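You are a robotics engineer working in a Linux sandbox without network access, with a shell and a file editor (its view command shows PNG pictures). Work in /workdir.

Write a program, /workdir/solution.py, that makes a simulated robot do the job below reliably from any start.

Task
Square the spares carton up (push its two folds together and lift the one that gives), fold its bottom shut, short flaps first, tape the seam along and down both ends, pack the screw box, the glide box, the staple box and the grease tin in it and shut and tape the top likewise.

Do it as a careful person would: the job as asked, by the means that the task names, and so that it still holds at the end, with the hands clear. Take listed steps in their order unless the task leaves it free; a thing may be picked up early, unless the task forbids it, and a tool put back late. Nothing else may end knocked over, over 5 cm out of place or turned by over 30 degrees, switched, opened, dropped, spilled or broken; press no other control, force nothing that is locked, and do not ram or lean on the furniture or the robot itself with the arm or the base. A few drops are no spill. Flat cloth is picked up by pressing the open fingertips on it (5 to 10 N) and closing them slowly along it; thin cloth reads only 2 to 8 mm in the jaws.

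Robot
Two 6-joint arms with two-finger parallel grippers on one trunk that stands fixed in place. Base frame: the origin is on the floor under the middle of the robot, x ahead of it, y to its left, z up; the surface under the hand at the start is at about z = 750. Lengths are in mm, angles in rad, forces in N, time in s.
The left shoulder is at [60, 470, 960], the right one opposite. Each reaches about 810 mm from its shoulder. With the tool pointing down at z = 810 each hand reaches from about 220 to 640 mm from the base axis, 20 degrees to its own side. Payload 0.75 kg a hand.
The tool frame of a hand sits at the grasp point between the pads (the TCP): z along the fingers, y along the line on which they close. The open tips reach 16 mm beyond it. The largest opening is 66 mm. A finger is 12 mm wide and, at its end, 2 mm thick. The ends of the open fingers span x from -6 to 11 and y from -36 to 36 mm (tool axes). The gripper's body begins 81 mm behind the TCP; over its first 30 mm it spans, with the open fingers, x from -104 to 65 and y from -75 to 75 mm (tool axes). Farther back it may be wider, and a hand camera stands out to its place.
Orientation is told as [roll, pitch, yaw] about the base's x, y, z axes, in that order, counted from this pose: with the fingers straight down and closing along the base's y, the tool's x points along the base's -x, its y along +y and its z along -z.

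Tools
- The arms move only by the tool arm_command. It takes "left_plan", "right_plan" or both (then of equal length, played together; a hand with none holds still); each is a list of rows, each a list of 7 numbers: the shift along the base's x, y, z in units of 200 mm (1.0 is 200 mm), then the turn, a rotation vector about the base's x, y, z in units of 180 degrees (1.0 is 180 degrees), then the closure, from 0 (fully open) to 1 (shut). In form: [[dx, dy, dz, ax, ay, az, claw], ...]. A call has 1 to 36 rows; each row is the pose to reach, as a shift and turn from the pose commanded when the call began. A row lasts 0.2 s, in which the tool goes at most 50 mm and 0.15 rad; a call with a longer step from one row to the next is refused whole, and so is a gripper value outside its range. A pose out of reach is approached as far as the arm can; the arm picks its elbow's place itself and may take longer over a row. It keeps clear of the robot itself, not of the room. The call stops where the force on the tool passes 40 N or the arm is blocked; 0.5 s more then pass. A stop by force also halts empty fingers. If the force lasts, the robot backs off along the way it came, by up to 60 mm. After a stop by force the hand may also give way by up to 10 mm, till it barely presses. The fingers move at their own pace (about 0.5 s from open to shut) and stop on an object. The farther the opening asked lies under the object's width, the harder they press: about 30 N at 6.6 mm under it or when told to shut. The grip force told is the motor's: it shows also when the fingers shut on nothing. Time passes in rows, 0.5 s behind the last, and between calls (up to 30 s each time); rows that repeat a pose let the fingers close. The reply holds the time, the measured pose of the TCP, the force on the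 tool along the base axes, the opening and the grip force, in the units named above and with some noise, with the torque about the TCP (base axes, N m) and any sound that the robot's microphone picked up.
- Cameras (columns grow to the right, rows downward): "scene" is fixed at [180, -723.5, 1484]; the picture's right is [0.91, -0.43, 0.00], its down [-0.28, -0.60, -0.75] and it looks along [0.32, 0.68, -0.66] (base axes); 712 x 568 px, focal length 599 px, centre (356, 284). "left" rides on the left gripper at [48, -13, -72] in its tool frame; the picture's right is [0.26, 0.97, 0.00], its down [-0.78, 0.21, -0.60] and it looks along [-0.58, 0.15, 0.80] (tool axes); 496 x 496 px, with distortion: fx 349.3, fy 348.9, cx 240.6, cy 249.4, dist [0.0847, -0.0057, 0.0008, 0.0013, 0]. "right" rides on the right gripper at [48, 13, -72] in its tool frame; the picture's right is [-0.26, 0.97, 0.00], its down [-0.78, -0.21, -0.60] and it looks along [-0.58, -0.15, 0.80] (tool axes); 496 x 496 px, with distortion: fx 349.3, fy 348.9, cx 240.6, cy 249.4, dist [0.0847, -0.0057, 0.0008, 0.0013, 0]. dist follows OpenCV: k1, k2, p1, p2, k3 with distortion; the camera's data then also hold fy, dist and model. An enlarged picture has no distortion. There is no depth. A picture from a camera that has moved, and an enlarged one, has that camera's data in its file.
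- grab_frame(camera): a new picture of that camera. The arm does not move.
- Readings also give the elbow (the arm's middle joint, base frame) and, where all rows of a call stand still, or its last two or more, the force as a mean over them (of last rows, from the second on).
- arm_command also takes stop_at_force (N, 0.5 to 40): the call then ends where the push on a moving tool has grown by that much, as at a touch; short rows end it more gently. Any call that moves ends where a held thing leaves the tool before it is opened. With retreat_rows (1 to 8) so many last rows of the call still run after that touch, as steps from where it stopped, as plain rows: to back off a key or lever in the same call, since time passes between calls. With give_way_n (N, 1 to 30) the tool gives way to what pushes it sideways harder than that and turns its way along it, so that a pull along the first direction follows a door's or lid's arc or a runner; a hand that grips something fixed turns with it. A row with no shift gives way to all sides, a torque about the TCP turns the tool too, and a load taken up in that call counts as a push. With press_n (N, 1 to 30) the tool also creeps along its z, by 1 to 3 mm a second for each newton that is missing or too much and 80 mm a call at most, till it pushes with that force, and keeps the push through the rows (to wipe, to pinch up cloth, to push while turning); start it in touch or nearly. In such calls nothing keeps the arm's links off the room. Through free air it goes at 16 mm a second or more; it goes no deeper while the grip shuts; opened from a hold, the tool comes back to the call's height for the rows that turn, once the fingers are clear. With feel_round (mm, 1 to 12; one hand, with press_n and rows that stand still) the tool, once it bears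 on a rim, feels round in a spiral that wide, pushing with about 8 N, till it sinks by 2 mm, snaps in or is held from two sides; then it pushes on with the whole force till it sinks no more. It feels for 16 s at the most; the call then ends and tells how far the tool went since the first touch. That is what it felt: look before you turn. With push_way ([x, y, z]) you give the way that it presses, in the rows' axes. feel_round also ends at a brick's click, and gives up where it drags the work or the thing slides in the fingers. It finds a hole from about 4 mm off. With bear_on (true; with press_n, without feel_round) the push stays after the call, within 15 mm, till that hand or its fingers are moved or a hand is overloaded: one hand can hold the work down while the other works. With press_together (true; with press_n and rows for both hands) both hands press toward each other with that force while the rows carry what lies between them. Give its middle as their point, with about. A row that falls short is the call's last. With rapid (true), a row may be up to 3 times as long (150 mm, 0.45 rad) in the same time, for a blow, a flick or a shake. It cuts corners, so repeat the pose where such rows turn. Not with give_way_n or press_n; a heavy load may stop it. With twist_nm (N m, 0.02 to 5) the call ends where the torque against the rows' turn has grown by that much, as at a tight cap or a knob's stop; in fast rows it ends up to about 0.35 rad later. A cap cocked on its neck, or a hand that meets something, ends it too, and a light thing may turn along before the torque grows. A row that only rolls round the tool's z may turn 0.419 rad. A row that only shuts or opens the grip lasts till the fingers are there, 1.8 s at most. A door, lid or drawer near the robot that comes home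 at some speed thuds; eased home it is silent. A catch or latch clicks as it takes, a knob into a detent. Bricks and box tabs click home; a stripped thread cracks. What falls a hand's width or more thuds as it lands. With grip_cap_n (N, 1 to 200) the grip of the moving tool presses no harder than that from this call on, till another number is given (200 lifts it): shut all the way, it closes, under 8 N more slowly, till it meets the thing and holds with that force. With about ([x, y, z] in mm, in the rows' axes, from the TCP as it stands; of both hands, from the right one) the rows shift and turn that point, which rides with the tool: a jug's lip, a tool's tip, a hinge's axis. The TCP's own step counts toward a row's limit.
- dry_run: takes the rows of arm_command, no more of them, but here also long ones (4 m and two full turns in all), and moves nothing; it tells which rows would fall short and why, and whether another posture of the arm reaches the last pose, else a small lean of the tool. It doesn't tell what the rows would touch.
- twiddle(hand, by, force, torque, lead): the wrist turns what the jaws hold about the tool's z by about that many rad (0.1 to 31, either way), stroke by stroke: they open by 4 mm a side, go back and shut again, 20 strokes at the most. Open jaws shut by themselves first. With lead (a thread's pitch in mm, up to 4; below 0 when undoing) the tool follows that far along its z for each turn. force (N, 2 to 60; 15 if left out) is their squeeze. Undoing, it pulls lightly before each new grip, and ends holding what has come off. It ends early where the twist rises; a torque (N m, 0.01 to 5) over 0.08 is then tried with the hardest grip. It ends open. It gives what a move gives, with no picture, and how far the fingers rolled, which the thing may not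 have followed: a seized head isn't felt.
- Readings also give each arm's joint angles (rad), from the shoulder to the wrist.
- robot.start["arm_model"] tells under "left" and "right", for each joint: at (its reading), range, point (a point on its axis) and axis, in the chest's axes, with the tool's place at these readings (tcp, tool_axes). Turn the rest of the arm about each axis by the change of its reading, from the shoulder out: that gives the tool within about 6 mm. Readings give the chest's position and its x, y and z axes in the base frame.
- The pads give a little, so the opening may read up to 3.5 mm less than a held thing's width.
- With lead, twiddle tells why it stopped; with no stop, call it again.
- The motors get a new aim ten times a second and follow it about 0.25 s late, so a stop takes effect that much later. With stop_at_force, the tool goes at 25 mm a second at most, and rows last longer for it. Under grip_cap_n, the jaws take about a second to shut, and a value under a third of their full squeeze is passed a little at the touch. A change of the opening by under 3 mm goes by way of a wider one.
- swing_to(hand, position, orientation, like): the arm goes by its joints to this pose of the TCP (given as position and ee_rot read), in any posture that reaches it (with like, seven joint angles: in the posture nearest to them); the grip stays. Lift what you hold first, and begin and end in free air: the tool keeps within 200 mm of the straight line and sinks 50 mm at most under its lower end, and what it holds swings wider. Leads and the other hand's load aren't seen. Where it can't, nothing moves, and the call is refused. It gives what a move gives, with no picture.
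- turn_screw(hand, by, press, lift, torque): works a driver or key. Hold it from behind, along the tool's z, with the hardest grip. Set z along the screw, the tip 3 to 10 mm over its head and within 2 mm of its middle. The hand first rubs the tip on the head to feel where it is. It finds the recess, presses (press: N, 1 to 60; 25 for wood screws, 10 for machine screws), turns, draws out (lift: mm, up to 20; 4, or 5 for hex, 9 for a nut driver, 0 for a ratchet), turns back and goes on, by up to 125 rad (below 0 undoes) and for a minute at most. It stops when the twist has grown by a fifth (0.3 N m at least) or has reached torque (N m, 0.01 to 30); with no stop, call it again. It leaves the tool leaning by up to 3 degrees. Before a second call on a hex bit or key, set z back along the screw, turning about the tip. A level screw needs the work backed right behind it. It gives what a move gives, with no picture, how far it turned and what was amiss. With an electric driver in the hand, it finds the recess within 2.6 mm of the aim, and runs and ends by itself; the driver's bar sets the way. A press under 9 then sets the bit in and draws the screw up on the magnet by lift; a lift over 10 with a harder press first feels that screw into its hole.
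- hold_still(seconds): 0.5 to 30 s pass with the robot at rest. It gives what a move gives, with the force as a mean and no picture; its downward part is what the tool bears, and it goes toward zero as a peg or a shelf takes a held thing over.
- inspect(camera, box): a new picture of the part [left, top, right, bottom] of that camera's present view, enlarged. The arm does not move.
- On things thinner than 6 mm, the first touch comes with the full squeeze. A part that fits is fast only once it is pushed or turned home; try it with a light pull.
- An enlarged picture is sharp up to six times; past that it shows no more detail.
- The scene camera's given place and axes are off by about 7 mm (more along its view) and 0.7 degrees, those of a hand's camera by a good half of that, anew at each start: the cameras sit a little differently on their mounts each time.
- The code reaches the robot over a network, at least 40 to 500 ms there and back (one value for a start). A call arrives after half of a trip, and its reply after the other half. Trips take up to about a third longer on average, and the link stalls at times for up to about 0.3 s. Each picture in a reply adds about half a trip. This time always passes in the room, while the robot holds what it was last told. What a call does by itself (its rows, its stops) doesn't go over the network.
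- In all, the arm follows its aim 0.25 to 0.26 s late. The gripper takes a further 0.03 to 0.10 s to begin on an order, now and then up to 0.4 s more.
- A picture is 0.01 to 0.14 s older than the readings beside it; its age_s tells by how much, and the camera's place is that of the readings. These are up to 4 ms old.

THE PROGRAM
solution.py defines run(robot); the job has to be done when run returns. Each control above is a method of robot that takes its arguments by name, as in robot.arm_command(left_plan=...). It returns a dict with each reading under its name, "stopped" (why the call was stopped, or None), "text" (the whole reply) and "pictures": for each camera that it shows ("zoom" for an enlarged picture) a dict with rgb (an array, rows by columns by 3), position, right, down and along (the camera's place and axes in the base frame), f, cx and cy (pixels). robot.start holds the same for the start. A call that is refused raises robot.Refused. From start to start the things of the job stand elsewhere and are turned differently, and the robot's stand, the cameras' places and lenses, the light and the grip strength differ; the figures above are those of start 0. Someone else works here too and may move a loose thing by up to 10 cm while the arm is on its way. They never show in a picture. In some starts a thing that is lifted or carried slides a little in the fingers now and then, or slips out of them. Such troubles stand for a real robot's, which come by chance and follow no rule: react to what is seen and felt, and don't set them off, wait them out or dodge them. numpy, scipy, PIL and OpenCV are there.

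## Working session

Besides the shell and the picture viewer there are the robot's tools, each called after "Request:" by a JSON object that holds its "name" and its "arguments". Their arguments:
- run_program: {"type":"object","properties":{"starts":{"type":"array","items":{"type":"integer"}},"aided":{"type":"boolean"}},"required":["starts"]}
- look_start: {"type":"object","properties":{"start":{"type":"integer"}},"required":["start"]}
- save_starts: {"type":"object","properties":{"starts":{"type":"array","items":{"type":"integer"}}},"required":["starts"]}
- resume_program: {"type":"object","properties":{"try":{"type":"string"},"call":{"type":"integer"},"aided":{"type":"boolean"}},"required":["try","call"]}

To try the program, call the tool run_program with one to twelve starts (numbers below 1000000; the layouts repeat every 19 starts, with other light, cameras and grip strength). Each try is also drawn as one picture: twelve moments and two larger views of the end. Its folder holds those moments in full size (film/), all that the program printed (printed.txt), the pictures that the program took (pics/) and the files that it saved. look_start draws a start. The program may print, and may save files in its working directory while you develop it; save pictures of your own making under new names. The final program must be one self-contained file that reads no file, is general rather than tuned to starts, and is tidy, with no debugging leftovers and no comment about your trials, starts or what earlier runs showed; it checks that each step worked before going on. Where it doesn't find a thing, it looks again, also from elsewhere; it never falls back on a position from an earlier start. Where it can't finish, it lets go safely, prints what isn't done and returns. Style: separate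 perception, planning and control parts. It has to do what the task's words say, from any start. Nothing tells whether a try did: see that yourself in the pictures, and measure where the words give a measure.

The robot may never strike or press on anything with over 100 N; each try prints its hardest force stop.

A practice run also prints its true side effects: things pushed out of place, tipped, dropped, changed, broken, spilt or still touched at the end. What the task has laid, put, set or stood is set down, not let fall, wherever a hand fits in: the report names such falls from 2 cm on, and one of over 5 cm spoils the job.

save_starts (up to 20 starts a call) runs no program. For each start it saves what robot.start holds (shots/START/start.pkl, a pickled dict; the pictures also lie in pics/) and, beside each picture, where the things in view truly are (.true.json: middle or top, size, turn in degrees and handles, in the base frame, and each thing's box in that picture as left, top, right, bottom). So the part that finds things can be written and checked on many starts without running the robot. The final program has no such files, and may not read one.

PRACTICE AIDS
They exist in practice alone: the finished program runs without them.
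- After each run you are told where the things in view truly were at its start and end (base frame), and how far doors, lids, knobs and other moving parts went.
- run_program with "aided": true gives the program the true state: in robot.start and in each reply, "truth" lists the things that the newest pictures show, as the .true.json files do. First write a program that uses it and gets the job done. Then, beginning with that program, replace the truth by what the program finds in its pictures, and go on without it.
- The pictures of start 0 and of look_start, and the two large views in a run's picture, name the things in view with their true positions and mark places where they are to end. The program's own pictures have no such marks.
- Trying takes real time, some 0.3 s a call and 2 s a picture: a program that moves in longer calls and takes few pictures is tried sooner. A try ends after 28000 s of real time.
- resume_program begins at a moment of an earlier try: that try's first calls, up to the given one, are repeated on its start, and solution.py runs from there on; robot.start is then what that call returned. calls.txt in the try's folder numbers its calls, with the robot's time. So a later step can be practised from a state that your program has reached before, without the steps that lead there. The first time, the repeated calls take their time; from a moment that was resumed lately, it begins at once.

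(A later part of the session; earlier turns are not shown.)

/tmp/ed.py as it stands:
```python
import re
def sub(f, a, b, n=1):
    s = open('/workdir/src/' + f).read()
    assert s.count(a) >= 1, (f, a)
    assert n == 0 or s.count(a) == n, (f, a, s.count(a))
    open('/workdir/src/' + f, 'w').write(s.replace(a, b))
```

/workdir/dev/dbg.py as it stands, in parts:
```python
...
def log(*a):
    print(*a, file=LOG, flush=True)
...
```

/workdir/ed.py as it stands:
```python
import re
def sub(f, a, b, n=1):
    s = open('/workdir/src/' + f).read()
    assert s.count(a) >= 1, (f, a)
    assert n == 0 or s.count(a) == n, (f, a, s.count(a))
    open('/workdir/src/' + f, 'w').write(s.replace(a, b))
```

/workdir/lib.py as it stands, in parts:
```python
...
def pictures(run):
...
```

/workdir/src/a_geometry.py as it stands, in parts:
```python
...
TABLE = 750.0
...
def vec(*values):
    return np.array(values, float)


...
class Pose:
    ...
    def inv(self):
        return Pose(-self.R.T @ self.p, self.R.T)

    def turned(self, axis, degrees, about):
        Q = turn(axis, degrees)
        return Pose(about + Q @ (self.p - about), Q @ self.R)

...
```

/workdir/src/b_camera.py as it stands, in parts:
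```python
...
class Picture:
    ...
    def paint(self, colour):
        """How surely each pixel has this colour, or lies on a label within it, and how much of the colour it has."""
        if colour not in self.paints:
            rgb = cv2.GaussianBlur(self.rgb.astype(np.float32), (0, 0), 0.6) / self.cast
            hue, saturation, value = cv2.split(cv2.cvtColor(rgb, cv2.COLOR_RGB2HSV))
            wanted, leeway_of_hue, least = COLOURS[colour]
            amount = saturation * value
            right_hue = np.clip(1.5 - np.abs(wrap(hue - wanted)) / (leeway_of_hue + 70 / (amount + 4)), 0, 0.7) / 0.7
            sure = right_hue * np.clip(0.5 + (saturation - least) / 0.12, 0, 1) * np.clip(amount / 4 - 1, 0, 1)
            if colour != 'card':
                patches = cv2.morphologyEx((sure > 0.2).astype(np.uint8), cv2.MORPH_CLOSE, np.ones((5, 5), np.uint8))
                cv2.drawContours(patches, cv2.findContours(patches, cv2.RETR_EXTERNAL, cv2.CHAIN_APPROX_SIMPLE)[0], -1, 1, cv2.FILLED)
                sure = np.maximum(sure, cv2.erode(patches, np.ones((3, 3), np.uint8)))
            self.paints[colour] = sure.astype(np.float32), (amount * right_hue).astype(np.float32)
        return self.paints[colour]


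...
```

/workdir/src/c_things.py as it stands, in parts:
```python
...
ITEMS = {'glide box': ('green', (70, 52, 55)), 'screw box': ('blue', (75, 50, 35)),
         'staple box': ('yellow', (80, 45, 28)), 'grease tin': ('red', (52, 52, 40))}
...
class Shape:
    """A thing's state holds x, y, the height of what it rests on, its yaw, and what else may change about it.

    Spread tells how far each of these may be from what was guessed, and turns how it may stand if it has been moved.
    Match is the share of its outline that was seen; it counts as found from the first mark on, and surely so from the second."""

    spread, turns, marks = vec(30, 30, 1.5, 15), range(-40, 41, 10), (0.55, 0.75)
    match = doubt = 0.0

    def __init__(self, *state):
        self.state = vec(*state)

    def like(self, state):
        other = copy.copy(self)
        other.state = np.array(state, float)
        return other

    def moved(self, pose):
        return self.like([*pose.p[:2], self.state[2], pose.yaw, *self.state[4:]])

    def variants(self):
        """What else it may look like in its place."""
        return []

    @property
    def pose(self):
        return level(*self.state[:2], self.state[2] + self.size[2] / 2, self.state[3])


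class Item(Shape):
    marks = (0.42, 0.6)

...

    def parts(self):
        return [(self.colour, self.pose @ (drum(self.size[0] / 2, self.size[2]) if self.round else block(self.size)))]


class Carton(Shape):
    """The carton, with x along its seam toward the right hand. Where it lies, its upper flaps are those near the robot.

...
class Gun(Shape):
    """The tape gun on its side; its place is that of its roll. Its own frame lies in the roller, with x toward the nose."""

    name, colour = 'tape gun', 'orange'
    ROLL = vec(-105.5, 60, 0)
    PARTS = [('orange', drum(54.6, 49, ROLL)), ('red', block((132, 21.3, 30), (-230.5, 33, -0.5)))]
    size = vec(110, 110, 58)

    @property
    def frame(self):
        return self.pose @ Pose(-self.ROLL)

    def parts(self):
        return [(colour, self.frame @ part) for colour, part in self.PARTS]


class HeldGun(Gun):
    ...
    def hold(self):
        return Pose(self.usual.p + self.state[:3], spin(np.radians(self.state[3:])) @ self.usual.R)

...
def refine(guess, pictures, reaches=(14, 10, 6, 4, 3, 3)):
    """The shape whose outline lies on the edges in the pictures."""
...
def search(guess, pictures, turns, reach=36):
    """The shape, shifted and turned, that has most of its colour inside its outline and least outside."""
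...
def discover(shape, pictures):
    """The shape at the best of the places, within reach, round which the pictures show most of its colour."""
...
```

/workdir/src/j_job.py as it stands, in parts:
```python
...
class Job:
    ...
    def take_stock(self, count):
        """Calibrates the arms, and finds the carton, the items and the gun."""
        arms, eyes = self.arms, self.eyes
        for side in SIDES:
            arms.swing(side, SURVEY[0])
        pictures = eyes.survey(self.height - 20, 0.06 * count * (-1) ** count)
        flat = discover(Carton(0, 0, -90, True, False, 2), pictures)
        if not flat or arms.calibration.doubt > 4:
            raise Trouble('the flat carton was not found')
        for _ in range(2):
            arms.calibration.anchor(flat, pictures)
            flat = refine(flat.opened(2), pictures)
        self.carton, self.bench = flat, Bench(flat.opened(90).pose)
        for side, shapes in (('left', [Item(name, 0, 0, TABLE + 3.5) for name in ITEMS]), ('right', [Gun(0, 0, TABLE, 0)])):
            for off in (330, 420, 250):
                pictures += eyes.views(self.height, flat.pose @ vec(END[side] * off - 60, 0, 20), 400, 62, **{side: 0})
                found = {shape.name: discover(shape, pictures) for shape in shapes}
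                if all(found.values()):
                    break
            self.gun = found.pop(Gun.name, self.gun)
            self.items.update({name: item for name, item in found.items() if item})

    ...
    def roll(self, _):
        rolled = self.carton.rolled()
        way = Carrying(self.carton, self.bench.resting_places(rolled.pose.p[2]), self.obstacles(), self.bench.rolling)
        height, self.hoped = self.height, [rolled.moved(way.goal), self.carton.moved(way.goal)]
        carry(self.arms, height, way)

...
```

```bash
cd /workdir && cat > /tmp/e.py <<'E'
from ed import sub
sub('c_things.py','''    """The tape gun on its side; its place is that of its roll. Its own frame lies in the roller, with x toward the nose."""

    name, colour = 'tape gun', 'orange'
''','''    """The tape gun on its side; its place is that of its roll. Its own frame lies in the roller, with x toward the nose.

    Its state goes on with the angle by which it lies canted."""

    name, colour, spread = 'tape gun', 'orange', vec(30, 30, 1.5, 15, 3)
''',1)
sub('c_things.py','''    def parts(self):
        return [(colour, self.frame @ part) for colour, part in self.PARTS]


class HeldGun(Gun):''','''    def parts(self):
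        frame = self.frame.turned(self.frame.R[:, 0], self.state[4], self.pose.p)
        return [(colour, frame @ part) for colour, part in self.PARTS]


class HeldGun(Shape):''',1)
sub('c_things.py','''    @property
    def frame(self):
        return self.hand @ self.hold.inv()
''','''    @property
    def frame(self):
        return self.hand @ self.hold.inv()

    def parts(self):
        return [(colour, self.frame @ part) for colour, part in Gun.PARTS]
''',1)
sub('j_job.py','Gun(0, 0, TABLE, 0)','Gun(0, 0, TABLE, 0, 0)',1)
sub('b_camera.py','''            amount = saturation * value
''','''            amount = saturation * value
            if colour != 'card':  # overexposure shifts the hue
                leeway_of_hue += 12 * np.clip((self.rgb.max(2) - 240.0) / 10, 0, 1)
''',1)
E
./py /tmp/e.py; cat > an/gunfit.py <<'E'
from lib import *
import re
for d in sys.argv[1:]:
    P=pictures(d); L=open(f'runs/{d}/log.txt').read().split('\n'); out=[]
    for l in L:
        m=re.search(r'(conf|see) (tape gun|\w+ box|grease tin) \[([-\d,]+)\] m=(\S+).*c=(\d+)',l)
        if m:
            st=list(map(float,m[3].split(','))); k=int(m[5]); Q=[q for q in P if q.call==k-1]
            if not Q: continue
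            g=Gun(*st[:2],TABLE,st[3],0) if 'gun' in m[2] else Item(m[2],*st)
            f=refine(g,Q); out.append('%s%s %s>%.2f%s'%(m[1][0],m[2][:3],m[4][1:],f.match,'(%.0f)'%f.state[4] if 'gun' in m[2] else ''))
    print(d,' '.join(out))
    T={}
    for p in P[:20]: T.update(p.truth)
    print('   disc',[(n[:3],round(float(getattr(discover(Item(n,0,0,TABLE+3.5),P[:17]),'match',0)),2)) for n in ITEMS])
E
./py an/gunfit.py 086_start68 086_start71 085_start49
```

```text
086_start68 stap .84>0.85(-1) ctap .73>0.71(-1) stap .60>0.85(-6) stap .74>0.88(-5) sgli .78>0.78 cgli .78>0.78 sgli .82>0.82 cgli .97>0.97 cgli .89>0.90 sscr .79>0.80 cscr .76>0.76 sscr .77>0.78 cscr .80>0.80 cscr .74>0.74 ssta .80>0.79 csta .95>0.94 ssta .79>0.80 csta .97>0.97 csta .95>0.95 sgre .61>0.56 cgre .64>0.64 sgre .93>0.93 cgre .92>0.91 cgre .84>0.76 stap .60>0.83(-6) stap .74>0.87(-5) stap .61>0.84(-6) stap .77>0.89(-6) ctap .44>0.70(-6) stap .61>0.86(-6) stap .73>0.87(-6)
   disc [('gli', 0.72), ('scr', 0.74), ('sta', 0.74), ('gre', 0.77)]
086_start71 stap .83>0.84(0) ctap .69>0.69(0) stap .85>0.85(0) sgli .93>0.94 cgli .79>0.79 sgli .95>0.95 cgli .97>0.97 cgli .92>0.92 sscr .75>0.78 cscr .94>0.94 sscr .79>0.78 cscr .80>0.80 cscr .73>0.73 ssta .50>0.76 ssta .43>0.54 csta .97>0.97 ssta .60>0.80 csta .97>0.97 csta .95>0.95 sgre .57>0.53 sgre .57>0.54 cgre .67>0.67 sgre .93>0.93 cgre .91>0.91 cgre .88>0.90 stap .84>0.84(0) ctap .68>0.68(0) stap .86>0.85(0)
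   disc [('gli', 0.87), ('scr', 0.7), ('sta', 0.65), ('gre', 0.66)]
085_start49 stap .87>0.88(-1) ctap .70>0.70(-0) sgli .76>0.76 cgli .79>0.79 sgli .80>0.80 cgli .97>0.97 cgli .88>0.88 sscr .78>0.79 cscr .78>0.72 sscr .78>0.76 cscr .72>0.72 cscr .83>0.83 ssta .79>0.83 csta .77>0.77 ssta .79>0.78 csta .97>0.97 csta .88>0.87 sgre .62>0.66 cgre .75>0.77 sgre .93>0.93 cgre .89>0.86 cgre .84>0.83 stap .64>0.86(-6) stap .68>0.87(-5) ctap .47>0.70(-4)
   disc [('gli', 0.69), ('scr', 0.66), ('sta', 0.75), ('gre', 0.78)]
```

```bash
cd /workdir && ls && wc -l src/*.py
```

```text
__pycache__
an
b.sh
dev
ed.py
l.sh
lib.py
off.py
old
ortho.py
pics
py
res.py
runs
s.sh
sheet.py
shots
solution.py
src
start0
t.sh
v.sh
view
  172 src/a_geometry.py
  219 src/b_camera.py
  316 src/c_things.py
   49 src/e_ways.py
  303 src/f_plan.py
  153 src/g_arms.py
   57 src/h_eyes.py
  234 src/i_moves.py
  241 src/j_job.py
 1744 total
```

```bash
cd /workdir && cat src/a_geometry.py src/b_camera.py src/c_things.py
```

```text
import contextlib
import copy
import itertools
import math
from types import SimpleNamespace

import cv2
import numpy as np
from scipy.spatial.transform import Rotation

# ======================================================================================
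# Geometry. Lengths are in mm; angles are in degrees, but for joints and rotation vectors.
# ======================================================================================

X, Y, Z = np.eye(3)
TABLE = 750.0
TOOL_DOWN = np.diag([-1.0, 1.0, -1.0])
SIDES = ('left', 'right')
END = {'left': -1, 'right': 1}


class Trouble(Exception):
    """A step has not worked."""


class Slip(Trouble):
    """A held thing has left the fingers."""


def vec(*values):
    return np.array(values, float)


def unit(v):
    return np.asarray(v, float) / np.linalg.norm(v, axis=-1, keepdims=True)


def sin(degrees):
    return math.sin(math.radians(degrees))


def cos(degrees):
    return math.cos(math.radians(degrees))


def bearing(v):
    return math.degrees(math.atan2(v[1], v[0]))


def wrap(angle, period=360):
    return (angle + period / 2) % period - period / 2


def spin(vector):
    return cv2.Rodrigues(np.asarray(vector, float))[0]


def turn(axis, degrees):
    return spin(unit(axis) * math.radians(degrees))


def rotvec(R):
    return Rotation.from_matrix(R).as_rotvec()


def aim(z, y):
    """Tool axes with the fingers along z that close as nearly along y as they can."""
    z = unit(z)
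    x = unit(np.cross(y, z))
    return np.column_stack([x, np.cross(z, x), z])


class Pose:
    def __init__(self, p=(0, 0, 0), R=np.eye(3)):
        self.p, self.R = np.array(p, float), np.array(R, float)

    def __matmul__(self, other):
        if isinstance(other, Pose):
            return Pose(self.p + self.R @ other.p, self.R @ other.R)
        return np.asarray(other, float) @ self.R.T + self.p

    def __add__(self, shift):
        return Pose(self.p + shift, self.R)

    def __sub__(self, shift):
        return Pose(self.p - shift, self.R)

    @property
    def yaw(self):
        return bearing(self.R[:, 0])

    def inv(self):
        return Pose(-self.R.T @ self.p, self.R.T)

    def turned(self, axis, degrees, about):
        Q = turn(axis, degrees)
        return Pose(about + Q @ (self.p - about), Q @ self.R)

    def toward(self, other, share):
        return Pose(self.p + share * (other.p - self.p), spin(share * rotvec(other.R @ self.R.T)) @ self.R)

    def gap(self, other):
        return np.linalg.norm(other.p - self.p), np.linalg.norm(rotvec(other.R @ self.R.T))


def level(x, y, z, yaw):
    return Pose((x, y, z), turn(Z, yaw))


def tool_with(spot, at, R):
    """The tool pose with axes R that has this spot of the tool at this place."""
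    return Pose(at - R @ np.asarray(spot, float), R)


# ======================================================================================
# Arm model
# ======================================================================================

SHOULDER = {'left': vec(60, 470, 960), 'right': vec(60, -470, 960)}
UPPER_ARM, FOREARM, HAND = math.hypot(59.5, 300), 300.0, 199.7
STIFFNESS = vec(72, 480, 420, 36, 75, 12)
JOINT_RANGE = np.array([[-3.05, 3.05], [-1.815, 1.22], [0.035, 3.1], [-3.05, 3.05], [-1.83, 2.2], [-3.05, 3.05]])


def forward(side, q):
    m = END[side]
    upper = spin(m * q[0] * Z) @ spin(q[1] * Y)
    fore = upper @ spin((q[2] - math.pi / 2) * Y)
    L = fore @ spin(m * q[3] * X) @ spin(q[4] * Y) @ spin(m * q[5] * X)
    wrist = SHOULDER[side] + upper @ vec(59.5, 0, 300) + FOREARM * fore[:, 0]
    return Pose(wrist + HAND * L[:, 0], np.column_stack([-L[:, 2], L[:, 1], L[:, 0]]))


def stretch(side, pose):
    return np.linalg.norm(pose.p - HAND * pose.R[:, 2] - SHOULDER[side])


def within_reach(side, pose, most=603.0):
    arm = pose.p - HAND * pose.R[:, 2] - SHOULDER[side]
    return pose - arm * max(0, 1 - most / np.linalg.norm(arm))


def posture(side, pose, flipped=False):
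    """The joint angles, elbow up, that come nearest to this pose; a flipped wrist is bent the other way."""
    w = within_reach(side, pose).p - HAND * pose.R[:, 2] - SHOULDER[side]
    d = np.linalg.norm(w)
    waist, rise = math.atan2(w[1], w[0]), math.asin(w[2] / d)
    upper = rise + math.acos((UPPER_ARM ** 2 + d * d - FOREARM ** 2) / (2 * UPPER_ARM * d))
    fore = math.acos((FOREARM ** 2 + d * d - UPPER_ARM ** 2) / (2 * FOREARM * d)) - rise
    lean = math.atan2(300, 59.5) - upper
    W = (spin(waist * Z) @ spin(fore * Y)).T @ np.column_stack([pose.R[:, 2], pose.R[:, 1], -pose.R[:, 0]])
    s, m = -1 if flipped else 1, END[side]
    roll, pitch = math.atan2(s * W[1, 0], -s * W[2, 0]), s * math.acos(np.clip(W[0, 0], -1, 1))
    return vec(m * waist, lean, fore - lean + math.pi / 2, m * roll, pitch, m * math.atan2(s * W[0, 1], s * W[0, 2]))


def leeway(side, pose, flipped=False):
    """How far, in rad, this pose is from a joint's stop, a straight wrist and a straight elbow."""
    q = posture(side, pose, flipped)
    stops = np.min(np.minimum(q - JOINT_RANGE[:, 0], JOINT_RANGE[:, 1] - q))
    return min(stops, abs(q[4]) - 0.1, (603 - stretch(side, pose)) / 100)


def pushing(side, pose, force, spot=(0, 0, 0)):
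    """The command under which the soft arm, held at this pose, pushes with this force at this spot of the tool."""
    q = posture(side, pose)
    at = forward(side, q) @ spot
    torque = vec(*((forward(side, q + 1e-4 * e) @ spot - at) @ force / 0.1 for e in np.eye(6)))
    q = q + torque / STIFFNESS
    return forward(side, np.r_[q[0], min(q[1], JOINT_RANGE[1, 1]), max(q[2], 0.3), q[3:]])


# ======================================================================================
# Perception: cameras and their calibration
# ======================================================================================

# For each colour: its hue, by how much that may differ, and its least saturation.
COLOURS = {'card': (33, 11, 0.27), 'orange': (32, 9, 0.56), 'red': (3, 11, 0.33),
           'yellow': (46, 8, 0.38), 'green': (133, 30, 0.24), 'blue': (217, 16, 0.32)}
FINGER_SHAPE = np.array([(x, y, z) for xs, ys, z in (((-4, 10), (-1, 3), 17), ((-23, 30), (-1, 22), -55)) for x in xs for y in ys], float)


def read_pose(reply, side):
    R = Rotation.from_euler('xyz', reply[side + '_ee_rot']).as_matrix() @ TOOL_DOWN
    return Pose(reply[side + '_position'], R)


def joint_angles(reply, side):
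    return np.delete(np.array(reply[side + '_joint angles'], float), 2)


def camera_pose(data):
    """A camera's pose: x right, y down, z along the view."""
    return Pose(data['position'], Rotation.from_matrix(np.column_stack([data['right'], data['down'], data['along']])).as_matrix())


def sample(image, pixels):
    """The image's values at these places, and 0 outside it."""
    places = np.nan_to_num(pixels, nan=-9.0).clip(-9, 9999).astype(np.float32).reshape(-1, 2)
    places = np.resize(places, (len(places) // 1024 + 1, 1024, 2))
    return cv2.remap(image, places, None, cv2.INTER_LINEAR).ravel()[:pixels.size // 2].reshape(pixels.shape[:-1])


def fill(image, corners, value=1):
    cv2.fillConvexPoly(image, np.round(8 * cv2.convexHull(corners.clip(-3e3, 3e3).astype(np.float32))).astype(np.int32), value, shift=3)


def robust_step(slope, gaps, trust, scale, prior, offset, rounds=5):
    """The step that closes most of the gaps, for a state that lies off its prior guess; and how sure the result is."""
    step = 0 * offset
    for _ in range(rounds):
        weighted = slope.T * trust / (scale ** 2 + 4 * (gaps - slope @ step) ** 2)
        sureness = weighted @ slope + prior
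        step = np.linalg.solve(sureness, weighted @ gaps - prior @ offset)
    return step, sureness


class Picture:
    """A hand camera's picture without its distortion. Clear marks where neither a finger nor the frame is."""

    def __init__(self, data, side, joints, opening):
        self.side, self.joints, self.opening = side, joints, opening
        self.focal, self.centre = vec(data['f'], data.get('fy', data['f'])), vec(data['cx'], data['cy']) - 0.5
        lens = np.array([[self.focal[0], 0, self.centre[0]], [0, self.focal[1], self.centre[1]], [0, 0, 1]])
        dist = np.array(data['dist'] if data.get('dist') is not None else np.zeros(5), float)
        self.rgb = cv2.undistort(np.ascontiguousarray(data['rgb'][:, :, :3]), lens, dist)
        self.framed = cv2.undistort(np.ones(self.rgb.shape[:2], np.float32), lens, dist) > 0.99
        self.eye = self.clear = None
        self.cast, self.paints = np.ones(3, np.float32), {}

    def place(self, hand, eye, cast):
        self.eye, self.cast, self.paints = eye, cast, {}
        clear = self.framed.astype(np.uint8)
        for way in (-1, 1):
            fill(clear, self.project(hand @ ((FINGER_SHAPE + (0, self.opening / 2, 0)) * (1, way, 1)), nearest=3), 0)
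        self.clear = cv2.erode(clear, np.ones((7, 7), np.uint8), borderValue=0).astype(np.float32)

    def project(self, points, nearest=None):
        """Pixel places of points in the base frame; NaN for those behind the camera, unless they are to count as nearest."""
        q = (np.asarray(points, float) - self.eye.p) @ self.eye.R
        depth = np.maximum(q[..., 2:], nearest) if nearest else np.where(q[..., 2:] > 10, q[..., 2:], np.nan)
        return q[..., :2] / depth * self.focal + self.centre

    def sight(self, pixels):
        """Directions through these pixels, in the camera's axes."""
        return unit(np.c_[(pixels - self.centre) / self.focal, np.ones(len(pixels))])

    def paint(self, colour):
        """How surely each pixel has this colour, or lies on a label within it, and how much of the colour it has."""
        if colour not in self.paints:
            rgb = cv2.GaussianBlur(self.rgb.astype(np.float32), (0, 0), 0.6) / self.cast
            hue, saturation, value = cv2.split(cv2.cvtColor(rgb, cv2.COLOR_RGB2HSV))
            wanted, leeway_of_hue, least = COLOURS[colour]
            amount = saturation * value
            if colour != 'card':  # overexposure shifts the hue
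                leeway_of_hue += 12 * np.clip((self.rgb.max(2) - 240.0) / 10, 0, 1)
            right_hue = np.clip(1.5 - np.abs(wrap(hue - wanted)) / (leeway_of_hue + 70 / (amount + 4)), 0, 0.7) / 0.7
            sure = right_hue * np.clip(0.5 + (saturation - least) / 0.12, 0, 1) * np.clip(amount / 4 - 1, 0, 1)
            if colour != 'card':
                patches = cv2.morphologyEx((sure > 0.2).astype(np.uint8), cv2.MORPH_CLOSE, np.ones((5, 5), np.uint8))
                cv2.drawContours(patches, cv2.findContours(patches, cv2.RETR_EXTERNAL, cv2.CHAIN_APPROX_SIMPLE)[0], -1, 1, cv2.FILLED)
                sure = np.maximum(sure, cv2.erode(patches, np.ones((3, 3), np.uint8)))
            self.paints[colour] = sure.astype(np.float32), (amount * right_hue).astype(np.float32)
        return self.paints[colour]


class Calibration:
    """For each arm: the zero errors of its joints, how its shoulder and its camera sit, and that camera's colour cast."""

    SPREAD = np.tile(np.r_[np.radians([1.2, 0.35, 0.35, 3, 2, 4]), 3, 3, 8, np.radians([0.4] * 3), 3, 3, 3, np.radians([0.3, 0.3])], 2)

    def __init__(self, start):
        self.mount = {side: read_pose(start, side).inv() @ camera_pose(start['pictures'][side]) for side in SIDES}
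        self.cast = {side: np.ones(3, np.float32) for side in SIDES}
        self.zero, self.camera, self.shoulder = {}, {}, {}
        self.sureness = np.eye(len(self.SPREAD))
        self.assume(0 * self.SPREAD)

    def assume(self, errors):
        """Takes these errors, which count in spreads."""
        self.errors = errors
        for side, e in zip(SIDES, (errors * self.SPREAD).reshape(2, -1)):
            self.zero[side], self.camera[side] = e[:6], self.mount[side] @ Pose(e[6:9], spin(e[9:12]))
            self.shoulder[side] = Pose(SHOULDER[side] + e[12:15], spin([*e[15:], 0])) @ Pose(-SHOULDER[side])

    def hand(self, side, joints):
        return self.shoulder[side] @ forward(side, joints + self.zero[side])

    def readings(self, side, pose, flipped):
        return wrap(posture(side, self.shoulder[side].inv() @ pose, flipped) - self.zero[side], 2 * math.pi)

    def eye(self, picture):
        return self.hand(picture.side, picture.joints) @ self.camera[picture.side]

    def place(self, picture):
        picture.place(self.hand(picture.side, picture.joints), self.eye(picture), self.cast[picture.side])
        return picture

    @staticmethod
    def _features(picture):
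        grey = cv2.cvtColor(picture.rgb, cv2.COLOR_RGB2GRAY)
        grey = (255 * (grey / 255.0) ** 0.7).astype(np.uint8)
        spots, looks = cv2.SIFT_create(2500, contrastThreshold=0.015).detectAndCompute(grey, picture.clear.astype(np.uint8))
        if looks is None or len(spots) < 2:
            return np.zeros((2, 3)) + Z, np.zeros((2, 128), np.float32)
        return picture.sight(np.array([s.pt for s in spots]) - 0.25), np.sqrt(looks / looks.sum(1, keepdims=True))

    @staticmethod
    def _skew(base, u, v):
        """The angle by which two rays from the ends of a base line miss each other."""
        spread = np.sum(np.cross(base, u) ** 2 + np.cross(base, v) ** 2, -1)
        return np.sum(base * np.cross(u, v), -1) / np.sqrt(spread + 1e-9)

    def _match(self, first, second, features_1, features_2):
        likeness = features_1[1] @ features_2[1].T
        best, back = likeness.argmax(1), likeness.argmax(0)
        distance = np.sqrt(np.maximum(2 + 2 * np.partition(-likeness, 1, axis=1)[:, :2], 0))
        sure = np.flatnonzero((back[best] == np.arange(len(best))) & (distance[:, 0] < 0.78 * distance[:, 1]))
        u, v = features_1[0][sure], features_2[0][best[sure]]
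        skew = self._skew(second.eye.p - first.eye.p, u @ first.eye.R.T, v @ second.eye.R.T)
        near = (np.abs(skew) < 0.1) & (np.linalg.norm(u - v, axis=1) > 0.01)
        u, v = u[near], v[near]
        if len(u) >= 12:
            _, fits = cv2.findEssentialMat(u[:, :2] / u[:, 2:], v[:, :2] / v[:, 2:], np.eye(3), cv2.RANSAC, 0.99, 0.004, 300)
            if fits is not None and fits.sum() >= 10:
                keep = np.flatnonzero(fits)
                keep = keep[::len(keep) // 60 + 1]
                return u[keep], v[keep]
        return u[:0], v[:0]

    def _balance(self, pictures):
        """Takes the dull, dark parts of the pictures for grey."""
        for side in SIDES:
            pixels = np.concatenate([p.rgb[::4, ::4].reshape(-1, 3) for p in pictures if p.side == side]).astype(np.float32)
            grey = pixels[(np.ptp(pixels, axis=1) < 0.22 * pixels.max(1)) & (np.abs(pixels[:, 1] - 65) < 40)].mean(0)
            self.cast[side] = grey / grey[1]

    def fit(self, pictures):
        """Fits the errors to what the pictures have in common."""
        features = [self._features(p) for p in pictures]
        pairs = [(i, j, *self._match(pictures[i], pictures[j], features[i], features[j]))
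                 for i in range(len(pictures)) for j in range(i) if pictures[i].eye.gap(pictures[j].eye)[0] > 25]
< truncated lines 343-406 >
...os(a), radius * sin(a), z) for a in range(0, 360, 15) for z in (-height / 2, height / 2)]) + middle


class Shape:
    """A thing's state holds x, y, the height of what it rests on, its yaw, and what else may change about it.

    Spread tells how far each of these may be from what was guessed, and turns how it may stand if it has been moved.
    Match is the share of its outline that was seen; it counts as found from the first mark on, and surely so from the second."""

    spread, turns, marks = vec(30, 30, 1.5, 15), range(-40, 41, 10), (0.55, 0.75)
    match = doubt = 0.0

    def __init__(self, *state):
        self.state = vec(*state)

    def like(self, state):
        other = copy.copy(self)
        other.state = np.array(state, float)
        return other

    def moved(self, pose):
        return self.like([*pose.p[:2], self.state[2], pose.yaw, *self.state[4:]])

    def variants(self):
        """What else it may look like in its place."""
        return []

    @property
    def pose(self):
        return level(*self.state[:2], self.state[2] + self.size[2] / 2, self.state[3])


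class Item(Shape):
    marks = (0.42, 0.6)

    def __init__(self, name, x, y, floor, yaw=0):
        super().__init__(x, y, floor, yaw)
        self.name, self.round = name, name == 'grease tin'
        self.colour, self.size = ITEMS[name][0], vec(*ITEMS[name][1])
        self.turns = [0] if self.round else range(-90, 90, 15)

    def parts(self):
        return [(self.colour, self.pose @ (drum(self.size[0] / 2, self.size[2]) if self.round else block(self.size)))]


class Carton(Shape):
    """The carton, with x along its seam toward the right hand. Where it lies, its upper flaps are those near the robot.

    Its state goes on with the angle between its walls, and those by which the left, right, far and near upper flaps
    are folded in. The lower flaps are all open or all shut."""

    name, colour = 'carton', 'card'

    def __init__(self, x, y, yaw, lying, lower_shut, corner=90, flaps=(0, 0, 0, 0)):
        super().__init__(x, y, TABLE, yaw, corner, *flaps)
        self.lying, self.lower_shut = lying, lower_shut

    @property
    def corner(self):
        return self.state[4]

    @property
    def flaps(self):
        return self.state[5:]

    @property
    def spread(self):
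        flat = self.corner < 10
        return vec(30, 30, 0.3 if flat else 1, 15, 1 if flat or self.lower_shut else 6, *[0.3 if flat else 1 if flap > 80 else 8 for flap in self.flaps])

    @property
    def size(self):
        return vec(LENGTH + 2 * CARD, WIDTH + 2 * CARD, WIDTH * sin(self.corner) + 2 * CARD if self.lying else 99.5 if self.lower_shut else 250)

    @property
    def top(self):
        return max(part[:, 2].max() for _, part in self.parts())

    def with_flaps(self, *flaps):
        return self.like([*self.state[:5], *flaps])

    def variants(self):
        far, near = self.flaps[2:]
        pairs = [] if self.lying else [pair for angle in (-18, 3, 25, 47) for pair in ((angle, near), (far, angle))]
        return [self.with_flaps(*self.flaps[:2], *pair) for pair in pairs]

    def opened(self, corner):
        """The lying carton with its walls at this angle, and the lowest one where it is."""
        middle = self.pose @ vec(WIDTH / 2 * (cos(corner) - cos(self.corner)), 0, 0)
        return Carton(*middle[:2], self.state[3], True, False, corner)

    def rolled(self):
        """The carton after its near side has been rolled to the top."""
        if self.lying:
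            return Carton(*self.state[[0, 1, 3]], False, self.lower_shut, self.corner)
        return Carton(*self.state[[0, 1, 3]], True, self.flaps.min() > 70)

    def parts(self):
        pose, side = self.pose @ Pose(R=turn(X, 90 * self.lying)), vec(cos(self.corner), sin(self.corner), 0)
        walls = [(-LENGTH / 2 * X, side), (LENGTH / 2 * X, -side), (WIDTH / 2 * side, X), (-WIDTH / 2 * side, -X)]
        parts = []
        for (middle, along), flap, (width, hinge, length) in zip(walls, self.flaps, [(WIDTH, 44.5, 75)] * 2 + [(LENGTH, 48, 77)] * 2):
            wall = pose @ level(*middle, bearing(along)) @ Pose((0, CARD / 2, 0))
            parts.append(wall @ block((width, CARD, 2 * hinge)))
            for up, angle in ((1, flap), (-1, 90 * self.lower_shut)):
                parts.append(wall @ Pose((0, 0, up * hinge), turn(X, up * angle)) @ block((width - 3, CARD, length), (0, 0, up * length / 2)))
        return [('card', part) for part in parts]


class Gun(Shape):
    """The tape gun on its side; its place is that of its roll. Its own frame lies in the roller, with x toward the nose.

    Its state goes on with the angle by which it lies canted."""

    name, colour, spread = 'tape gun', 'orange', vec(30, 30, 1.5, 15, 3)
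    ROLL = vec(-105.5, 60, 0)
    PARTS = [('orange', drum(54.6, 49, ROLL)), ('red', block((132, 21.3, 30), (-230.5, 33, -0.5)))]
    size = vec(110, 110, 58)

    @property
    def frame(self):
        return self.pose @ Pose(-self.ROLL)

    def parts(self):
        frame = self.frame.turned(self.frame.R[:, 0], self.state[4], self.pose.p)
        return [(colour, frame @ part) for colour, part in self.PARTS]


class HeldGun(Shape):
    """The gun in a hand; its state is the shift and the turn (in degrees) by which it differs from the hold it should have."""

    spread, marks = vec(6, 1.5, 4, 3, 4, 2), (0.35, 0.6)

    def __init__(self, hand, hold):
        super().__init__(*np.zeros(6))
        self.hand, self.usual = hand, hold

    @property
    def hold(self):
        return Pose(self.usual.p + self.state[:3], spin(np.radians(self.state[3:])) @ self.usual.R)

    @property
    def frame(self):
        return self.hand @ self.hold.inv()

    def parts(self):
        return [(colour, self.frame @ part) for colour, part in Gun.PARTS]


# ======================================================================================
# Perception: fitting a shape's outline to the pictures
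# ======================================================================================

class Outline:
    """Points on a shape's outline where a picture can show it, with the outward direction there."""

    def __init__(self, parts, picture, spacing=6.0):
        self.picture = picture
        covered, first, rows = np.zeros(picture.clear.shape, np.float32), 0, [np.zeros((0, 6))]
        for number, (_, corners) in enumerate(parts):
            pixels = picture.project(corners)
            if np.abs(pixels).max() < 3e3:
                fill(covered, pixels)
                ring = cv2.convexHull(pixels.astype(np.float32), returnPoints=False)[:, 0]
                lengths = np.linalg.norm(pixels[np.roll(ring, -1)] - pixels[ring], axis=1)
                run = np.arange(spacing / 2, lengths.sum(), spacing)
                edge = np.searchsorted(np.cumsum(lengths), run)
                a, b, share = ring[edge], np.roll(ring, -1)[edge], 1 - (np.cumsum(lengths)[edge] - run) / lengths[edge]
                depths = (corners - picture.eye.p) @ picture.eye.R[:, 2]
                share = share * depths[a] / (share * depths[a] + (1 - share) * depths[b])
                rows.append(np.c_[a + first, b + first, share, unit(pixels[b] - pixels[a])[:, ::-1] * (1, -1), np.full(len(a), number)])
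            first += len(corners)
        self.rows = np.concatenate(rows)
        pixels = picture.project(self.points(parts))
        self.rows = self.rows[(sample(covered, pixels + 2.5 * self.outward) < 0.3) & (sample(picture.clear, pixels) > 0.5)]
        self.colours = np.array([colour for colour, _ in parts])[self.rows[:, 5].astype(int)]

    @property
    def outward(self):
        return self.rows[:, 3:5]

    def points(self, parts):
        corners = np.concatenate([part for _, part in parts])
        a, b = corners[self.rows[:, 0].astype(int)], corners[self.rows[:, 1].astype(int)]
        return a + (b - a) * self.rows[:, 2:3]

    def across(self, parts):
        """Where the points lie along their outward directions."""
        return np.sum(self.picture.project(self.points(parts), nearest=10) * self.outward, 1)

    def paint(self, pixels, kind=0):
        values = np.zeros(pixels.shape[:-1], np.float32)
        for colour in set(self.colours):
            values[self.colours == colour] = sample(self.picture.paint(colour)[kind], pixels[self.colours == colour])
        return values

    def edges(self, parts, reach):
        """How far outside each point its colour ends, in pixels, and how plainly."""
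        steps, rows = np.arange(-reach - 4, reach + 5), np.arange(len(self.rows))
        pixels = self.picture.project(self.points(parts))[:, None] + steps[:, None] * self.outward[:, None]
        sure, amount, clear = self.paint(pixels), self.paint(pixels, 1), sample(self.picture.clear, pixels)
        drop = (np.maximum(sure[:, 1:-7], sure[:, 2:-6]) + sure[:, 3:-5]) / 2 - (sure[:, 6:-2] + sure[:, 7:-1] + sure[:, 8:]) / 3
        drop *= clear[:, 7:-1] * clear[:, 2:-6]
        best = np.argmax(drop - 0.3 * np.abs(steps[4:-4]) / reach, axis=1)
        near = best[:, None] + np.arange(1, 7)
        fall = np.maximum(amount[rows[:, None], near] - amount[rows[:, None], near + 1], 0) ** 2 + 1e-6
        return np.sum(fall * (steps[near] + 0.5), 1) / fall.sum(1), np.clip(2 * drop[rows, best] - 0.4, 0, 1)


def refine(guess, pictures, reaches=(14, 10, 6, 4, 3, 3)):
    """The shape whose outline lies on the edges in the pictures."""
    shape, spread = guess, guess.spread
    unity = np.eye(len(spread))
    for reach in reaches:
        parts = shape.parts()
        outlines = [outline for outline in (Outline(parts, picture) for picture in pictures) if len(outline.rows) > 3]
        if not outlines:
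            return guess
        gaps, plain = np.concatenate([outline.edges(parts, reach) for outline in outlines], axis=1)
        places = [np.concatenate([outline.across(moved) for outline in outlines])
                  for moved in [parts] + [shape.like(shape.state + 0.01 * spread * e).parts() for e in unity]]
        slope = (np.column_stack(places[1:]) - places[0][:, None]) / 0.01
        step, sureness = robust_step(slope, gaps, plain, 0.7 * reach, unity, (shape.state - guess.state) / spread)
        shape = shape.like(shape.state + step * spread)
    shape.match = np.sum(plain * (np.abs(gaps - slope @ step) < 2.2)) / (len(plain) + 3)
    shape.doubt = np.linalg.norm((np.sqrt(np.diag(np.linalg.inv(sureness))) * spread)[:2])
    return shape


def search(guess, pictures, turns, reach=36):
    """The shape, shifted and turned, that has most of its colour inside its outline and least outside."""
    shifts = np.array([(x, y, 0) for x in range(-reach, reach + 1, 6) for y in range(-reach, reach + 1, 6)])
    best = (-np.inf, guess)
    for yaw in turns:
        shape = guess.like(guess.state + yaw * np.eye(len(guess.state))[3])
        parts, total, count = shape.parts(), 0, 10
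        for outline in (Outline(parts, picture, 12.0) for picture in pictures):
            pixels = outline.picture.project(outline.points(parts)[:, None] + shifts)
            inner, outer = (outline.paint(pixels + k * outline.outward[:, None]) for k in (-3.0, 5.0))
            clear = sample(outline.picture.clear, pixels)
            total, count = total + np.sum(clear * (inner - outer), 0), count + clear.sum(0)
        score = total / count - 2e-4 * np.linalg.norm(shifts, axis=1)
        if score.max() > best[0]:
            best = (score.max(), shape.moved(shape.pose + shifts[score.argmax()]))
    return best[1]


def best_of(shapes, margin=0.0):
    found = [shape for shape in shapes if shape.match > shape.marks[0] + margin and shape.doubt < 4]
    return max(found, key=lambda shape: shape.match, default=None)


def recognise(guesses, pictures):
    """The guess that the pictures bear out best: near its place, or else as far off as it may have been moved, or changed."""
    fits = [refine(search(guess, pictures, (0,) if len(guess.turns) == 1 else (0, -6, 6)), pictures) for guess in guesses]
    if max(fit.match for fit in fits) < guesses[0].marks[1]:
        fits += [refine(search(guess, pictures, guess.turns, 120), pictures) for guess in guesses]
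    for _ in range(2):
        best = max(fits, key=lambda fit: fit.match)
        fits += [fit for fit in (refine(variant, pictures) for variant in best.variants()) if fit.match > best.match + 0.07]
    return best_of(fits)


def discover(shape, pictures):
    """The shape at the best of the places, within reach, round which the pictures show most of its colour."""
    grid = np.stack([*np.meshgrid(np.arange(180, 640, 5.0), np.arange(-750, 650, 5.0)), np.full((280, 92), shape.pose.p[2] + shape.size[2] / 2)], -1)
    total, seen = np.zeros(grid.shape[:2], np.float32), 0.3
    for picture in pictures:
        pixels = picture.project(grid)
        total, seen = total + sample(picture.paint(shape.colour)[0] * picture.clear, pixels), seen + sample(picture.clear, pixels)
    share = cv2.GaussianBlur(total / seen, (0, 0), shape.size[0] / 15)
    peaks = (share == cv2.dilate(share, np.ones((9, 9), np.uint8))) & (share > 0.08)
    places = grid[peaks][np.argsort(-share[peaks])][:10]
    return best_of([refine(search(shape.moved(level(*place, shape.state[3])), pictures, shape.turns), pictures) for place in places], 0.09)


def short_flap_angle(carton, side, pictures):
    """The angle at which the pictures show the free edge of this short flap most plainly."""
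    angles, plain = np.arange(-10, 125, 2), 0
    edges = [[(END[side] * (LENGTH / 2 - 75 * sin(angle)), w, 46 + 75 * cos(angle)) for w in range(-60, 71, 5)] for angle in angles]
    for picture in pictures:
        grey = cv2.GaussianBlur(np.log(picture.rgb.mean(2, dtype=np.float32) + 10), (0, 0), 2)
        slope = np.hypot(*np.gradient(grey)) * picture.clear
        plain = plain + np.sqrt(sample(slope, picture.project(carton.pose @ edges))).mean(1) / len(pictures)
    return angles[plain.argmax()] if plain.max() > 0.14 else 0


def tape_cover(carton, pictures):
    """How much of the seam, on both its sides, and of the upper part of each end wall is less blue than the card beside it."""
    faces = [(Z, [(a, 0, 51.5) for a in range(-100, 101, 10)])]
    faces += [(end * X, [(end * (LENGTH / 2 + CARD), 0, z) for z in range(16, 41, 4)]) for end in (-1, 1)]
    cover = np.zeros(len(faces))
    for picture in pictures:
        rgb = cv2.GaussianBlur(picture.rgb.astype(np.float32), (0, 0), 1)
        blueness = np.where(picture.clear > 0, rgb[:, :, 2] / (rgb[:, :, 0] + 1), 0)
        for i, (outward, line) in enumerate(faces):
            if unit(carton.pose.inv() @ picture.eye.p - np.mean(line, 0)) @ outward > 0.12:
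                tape, card = (sample(blueness, picture.project(carton.pose @ (line + w * np.array([[Y], [-Y]])))) for w in (7, 52))
                cover[i] = max(cover[i], np.mean((0 < tape) & (tape < 0.87 * card.mean(0))))
    return cover
```

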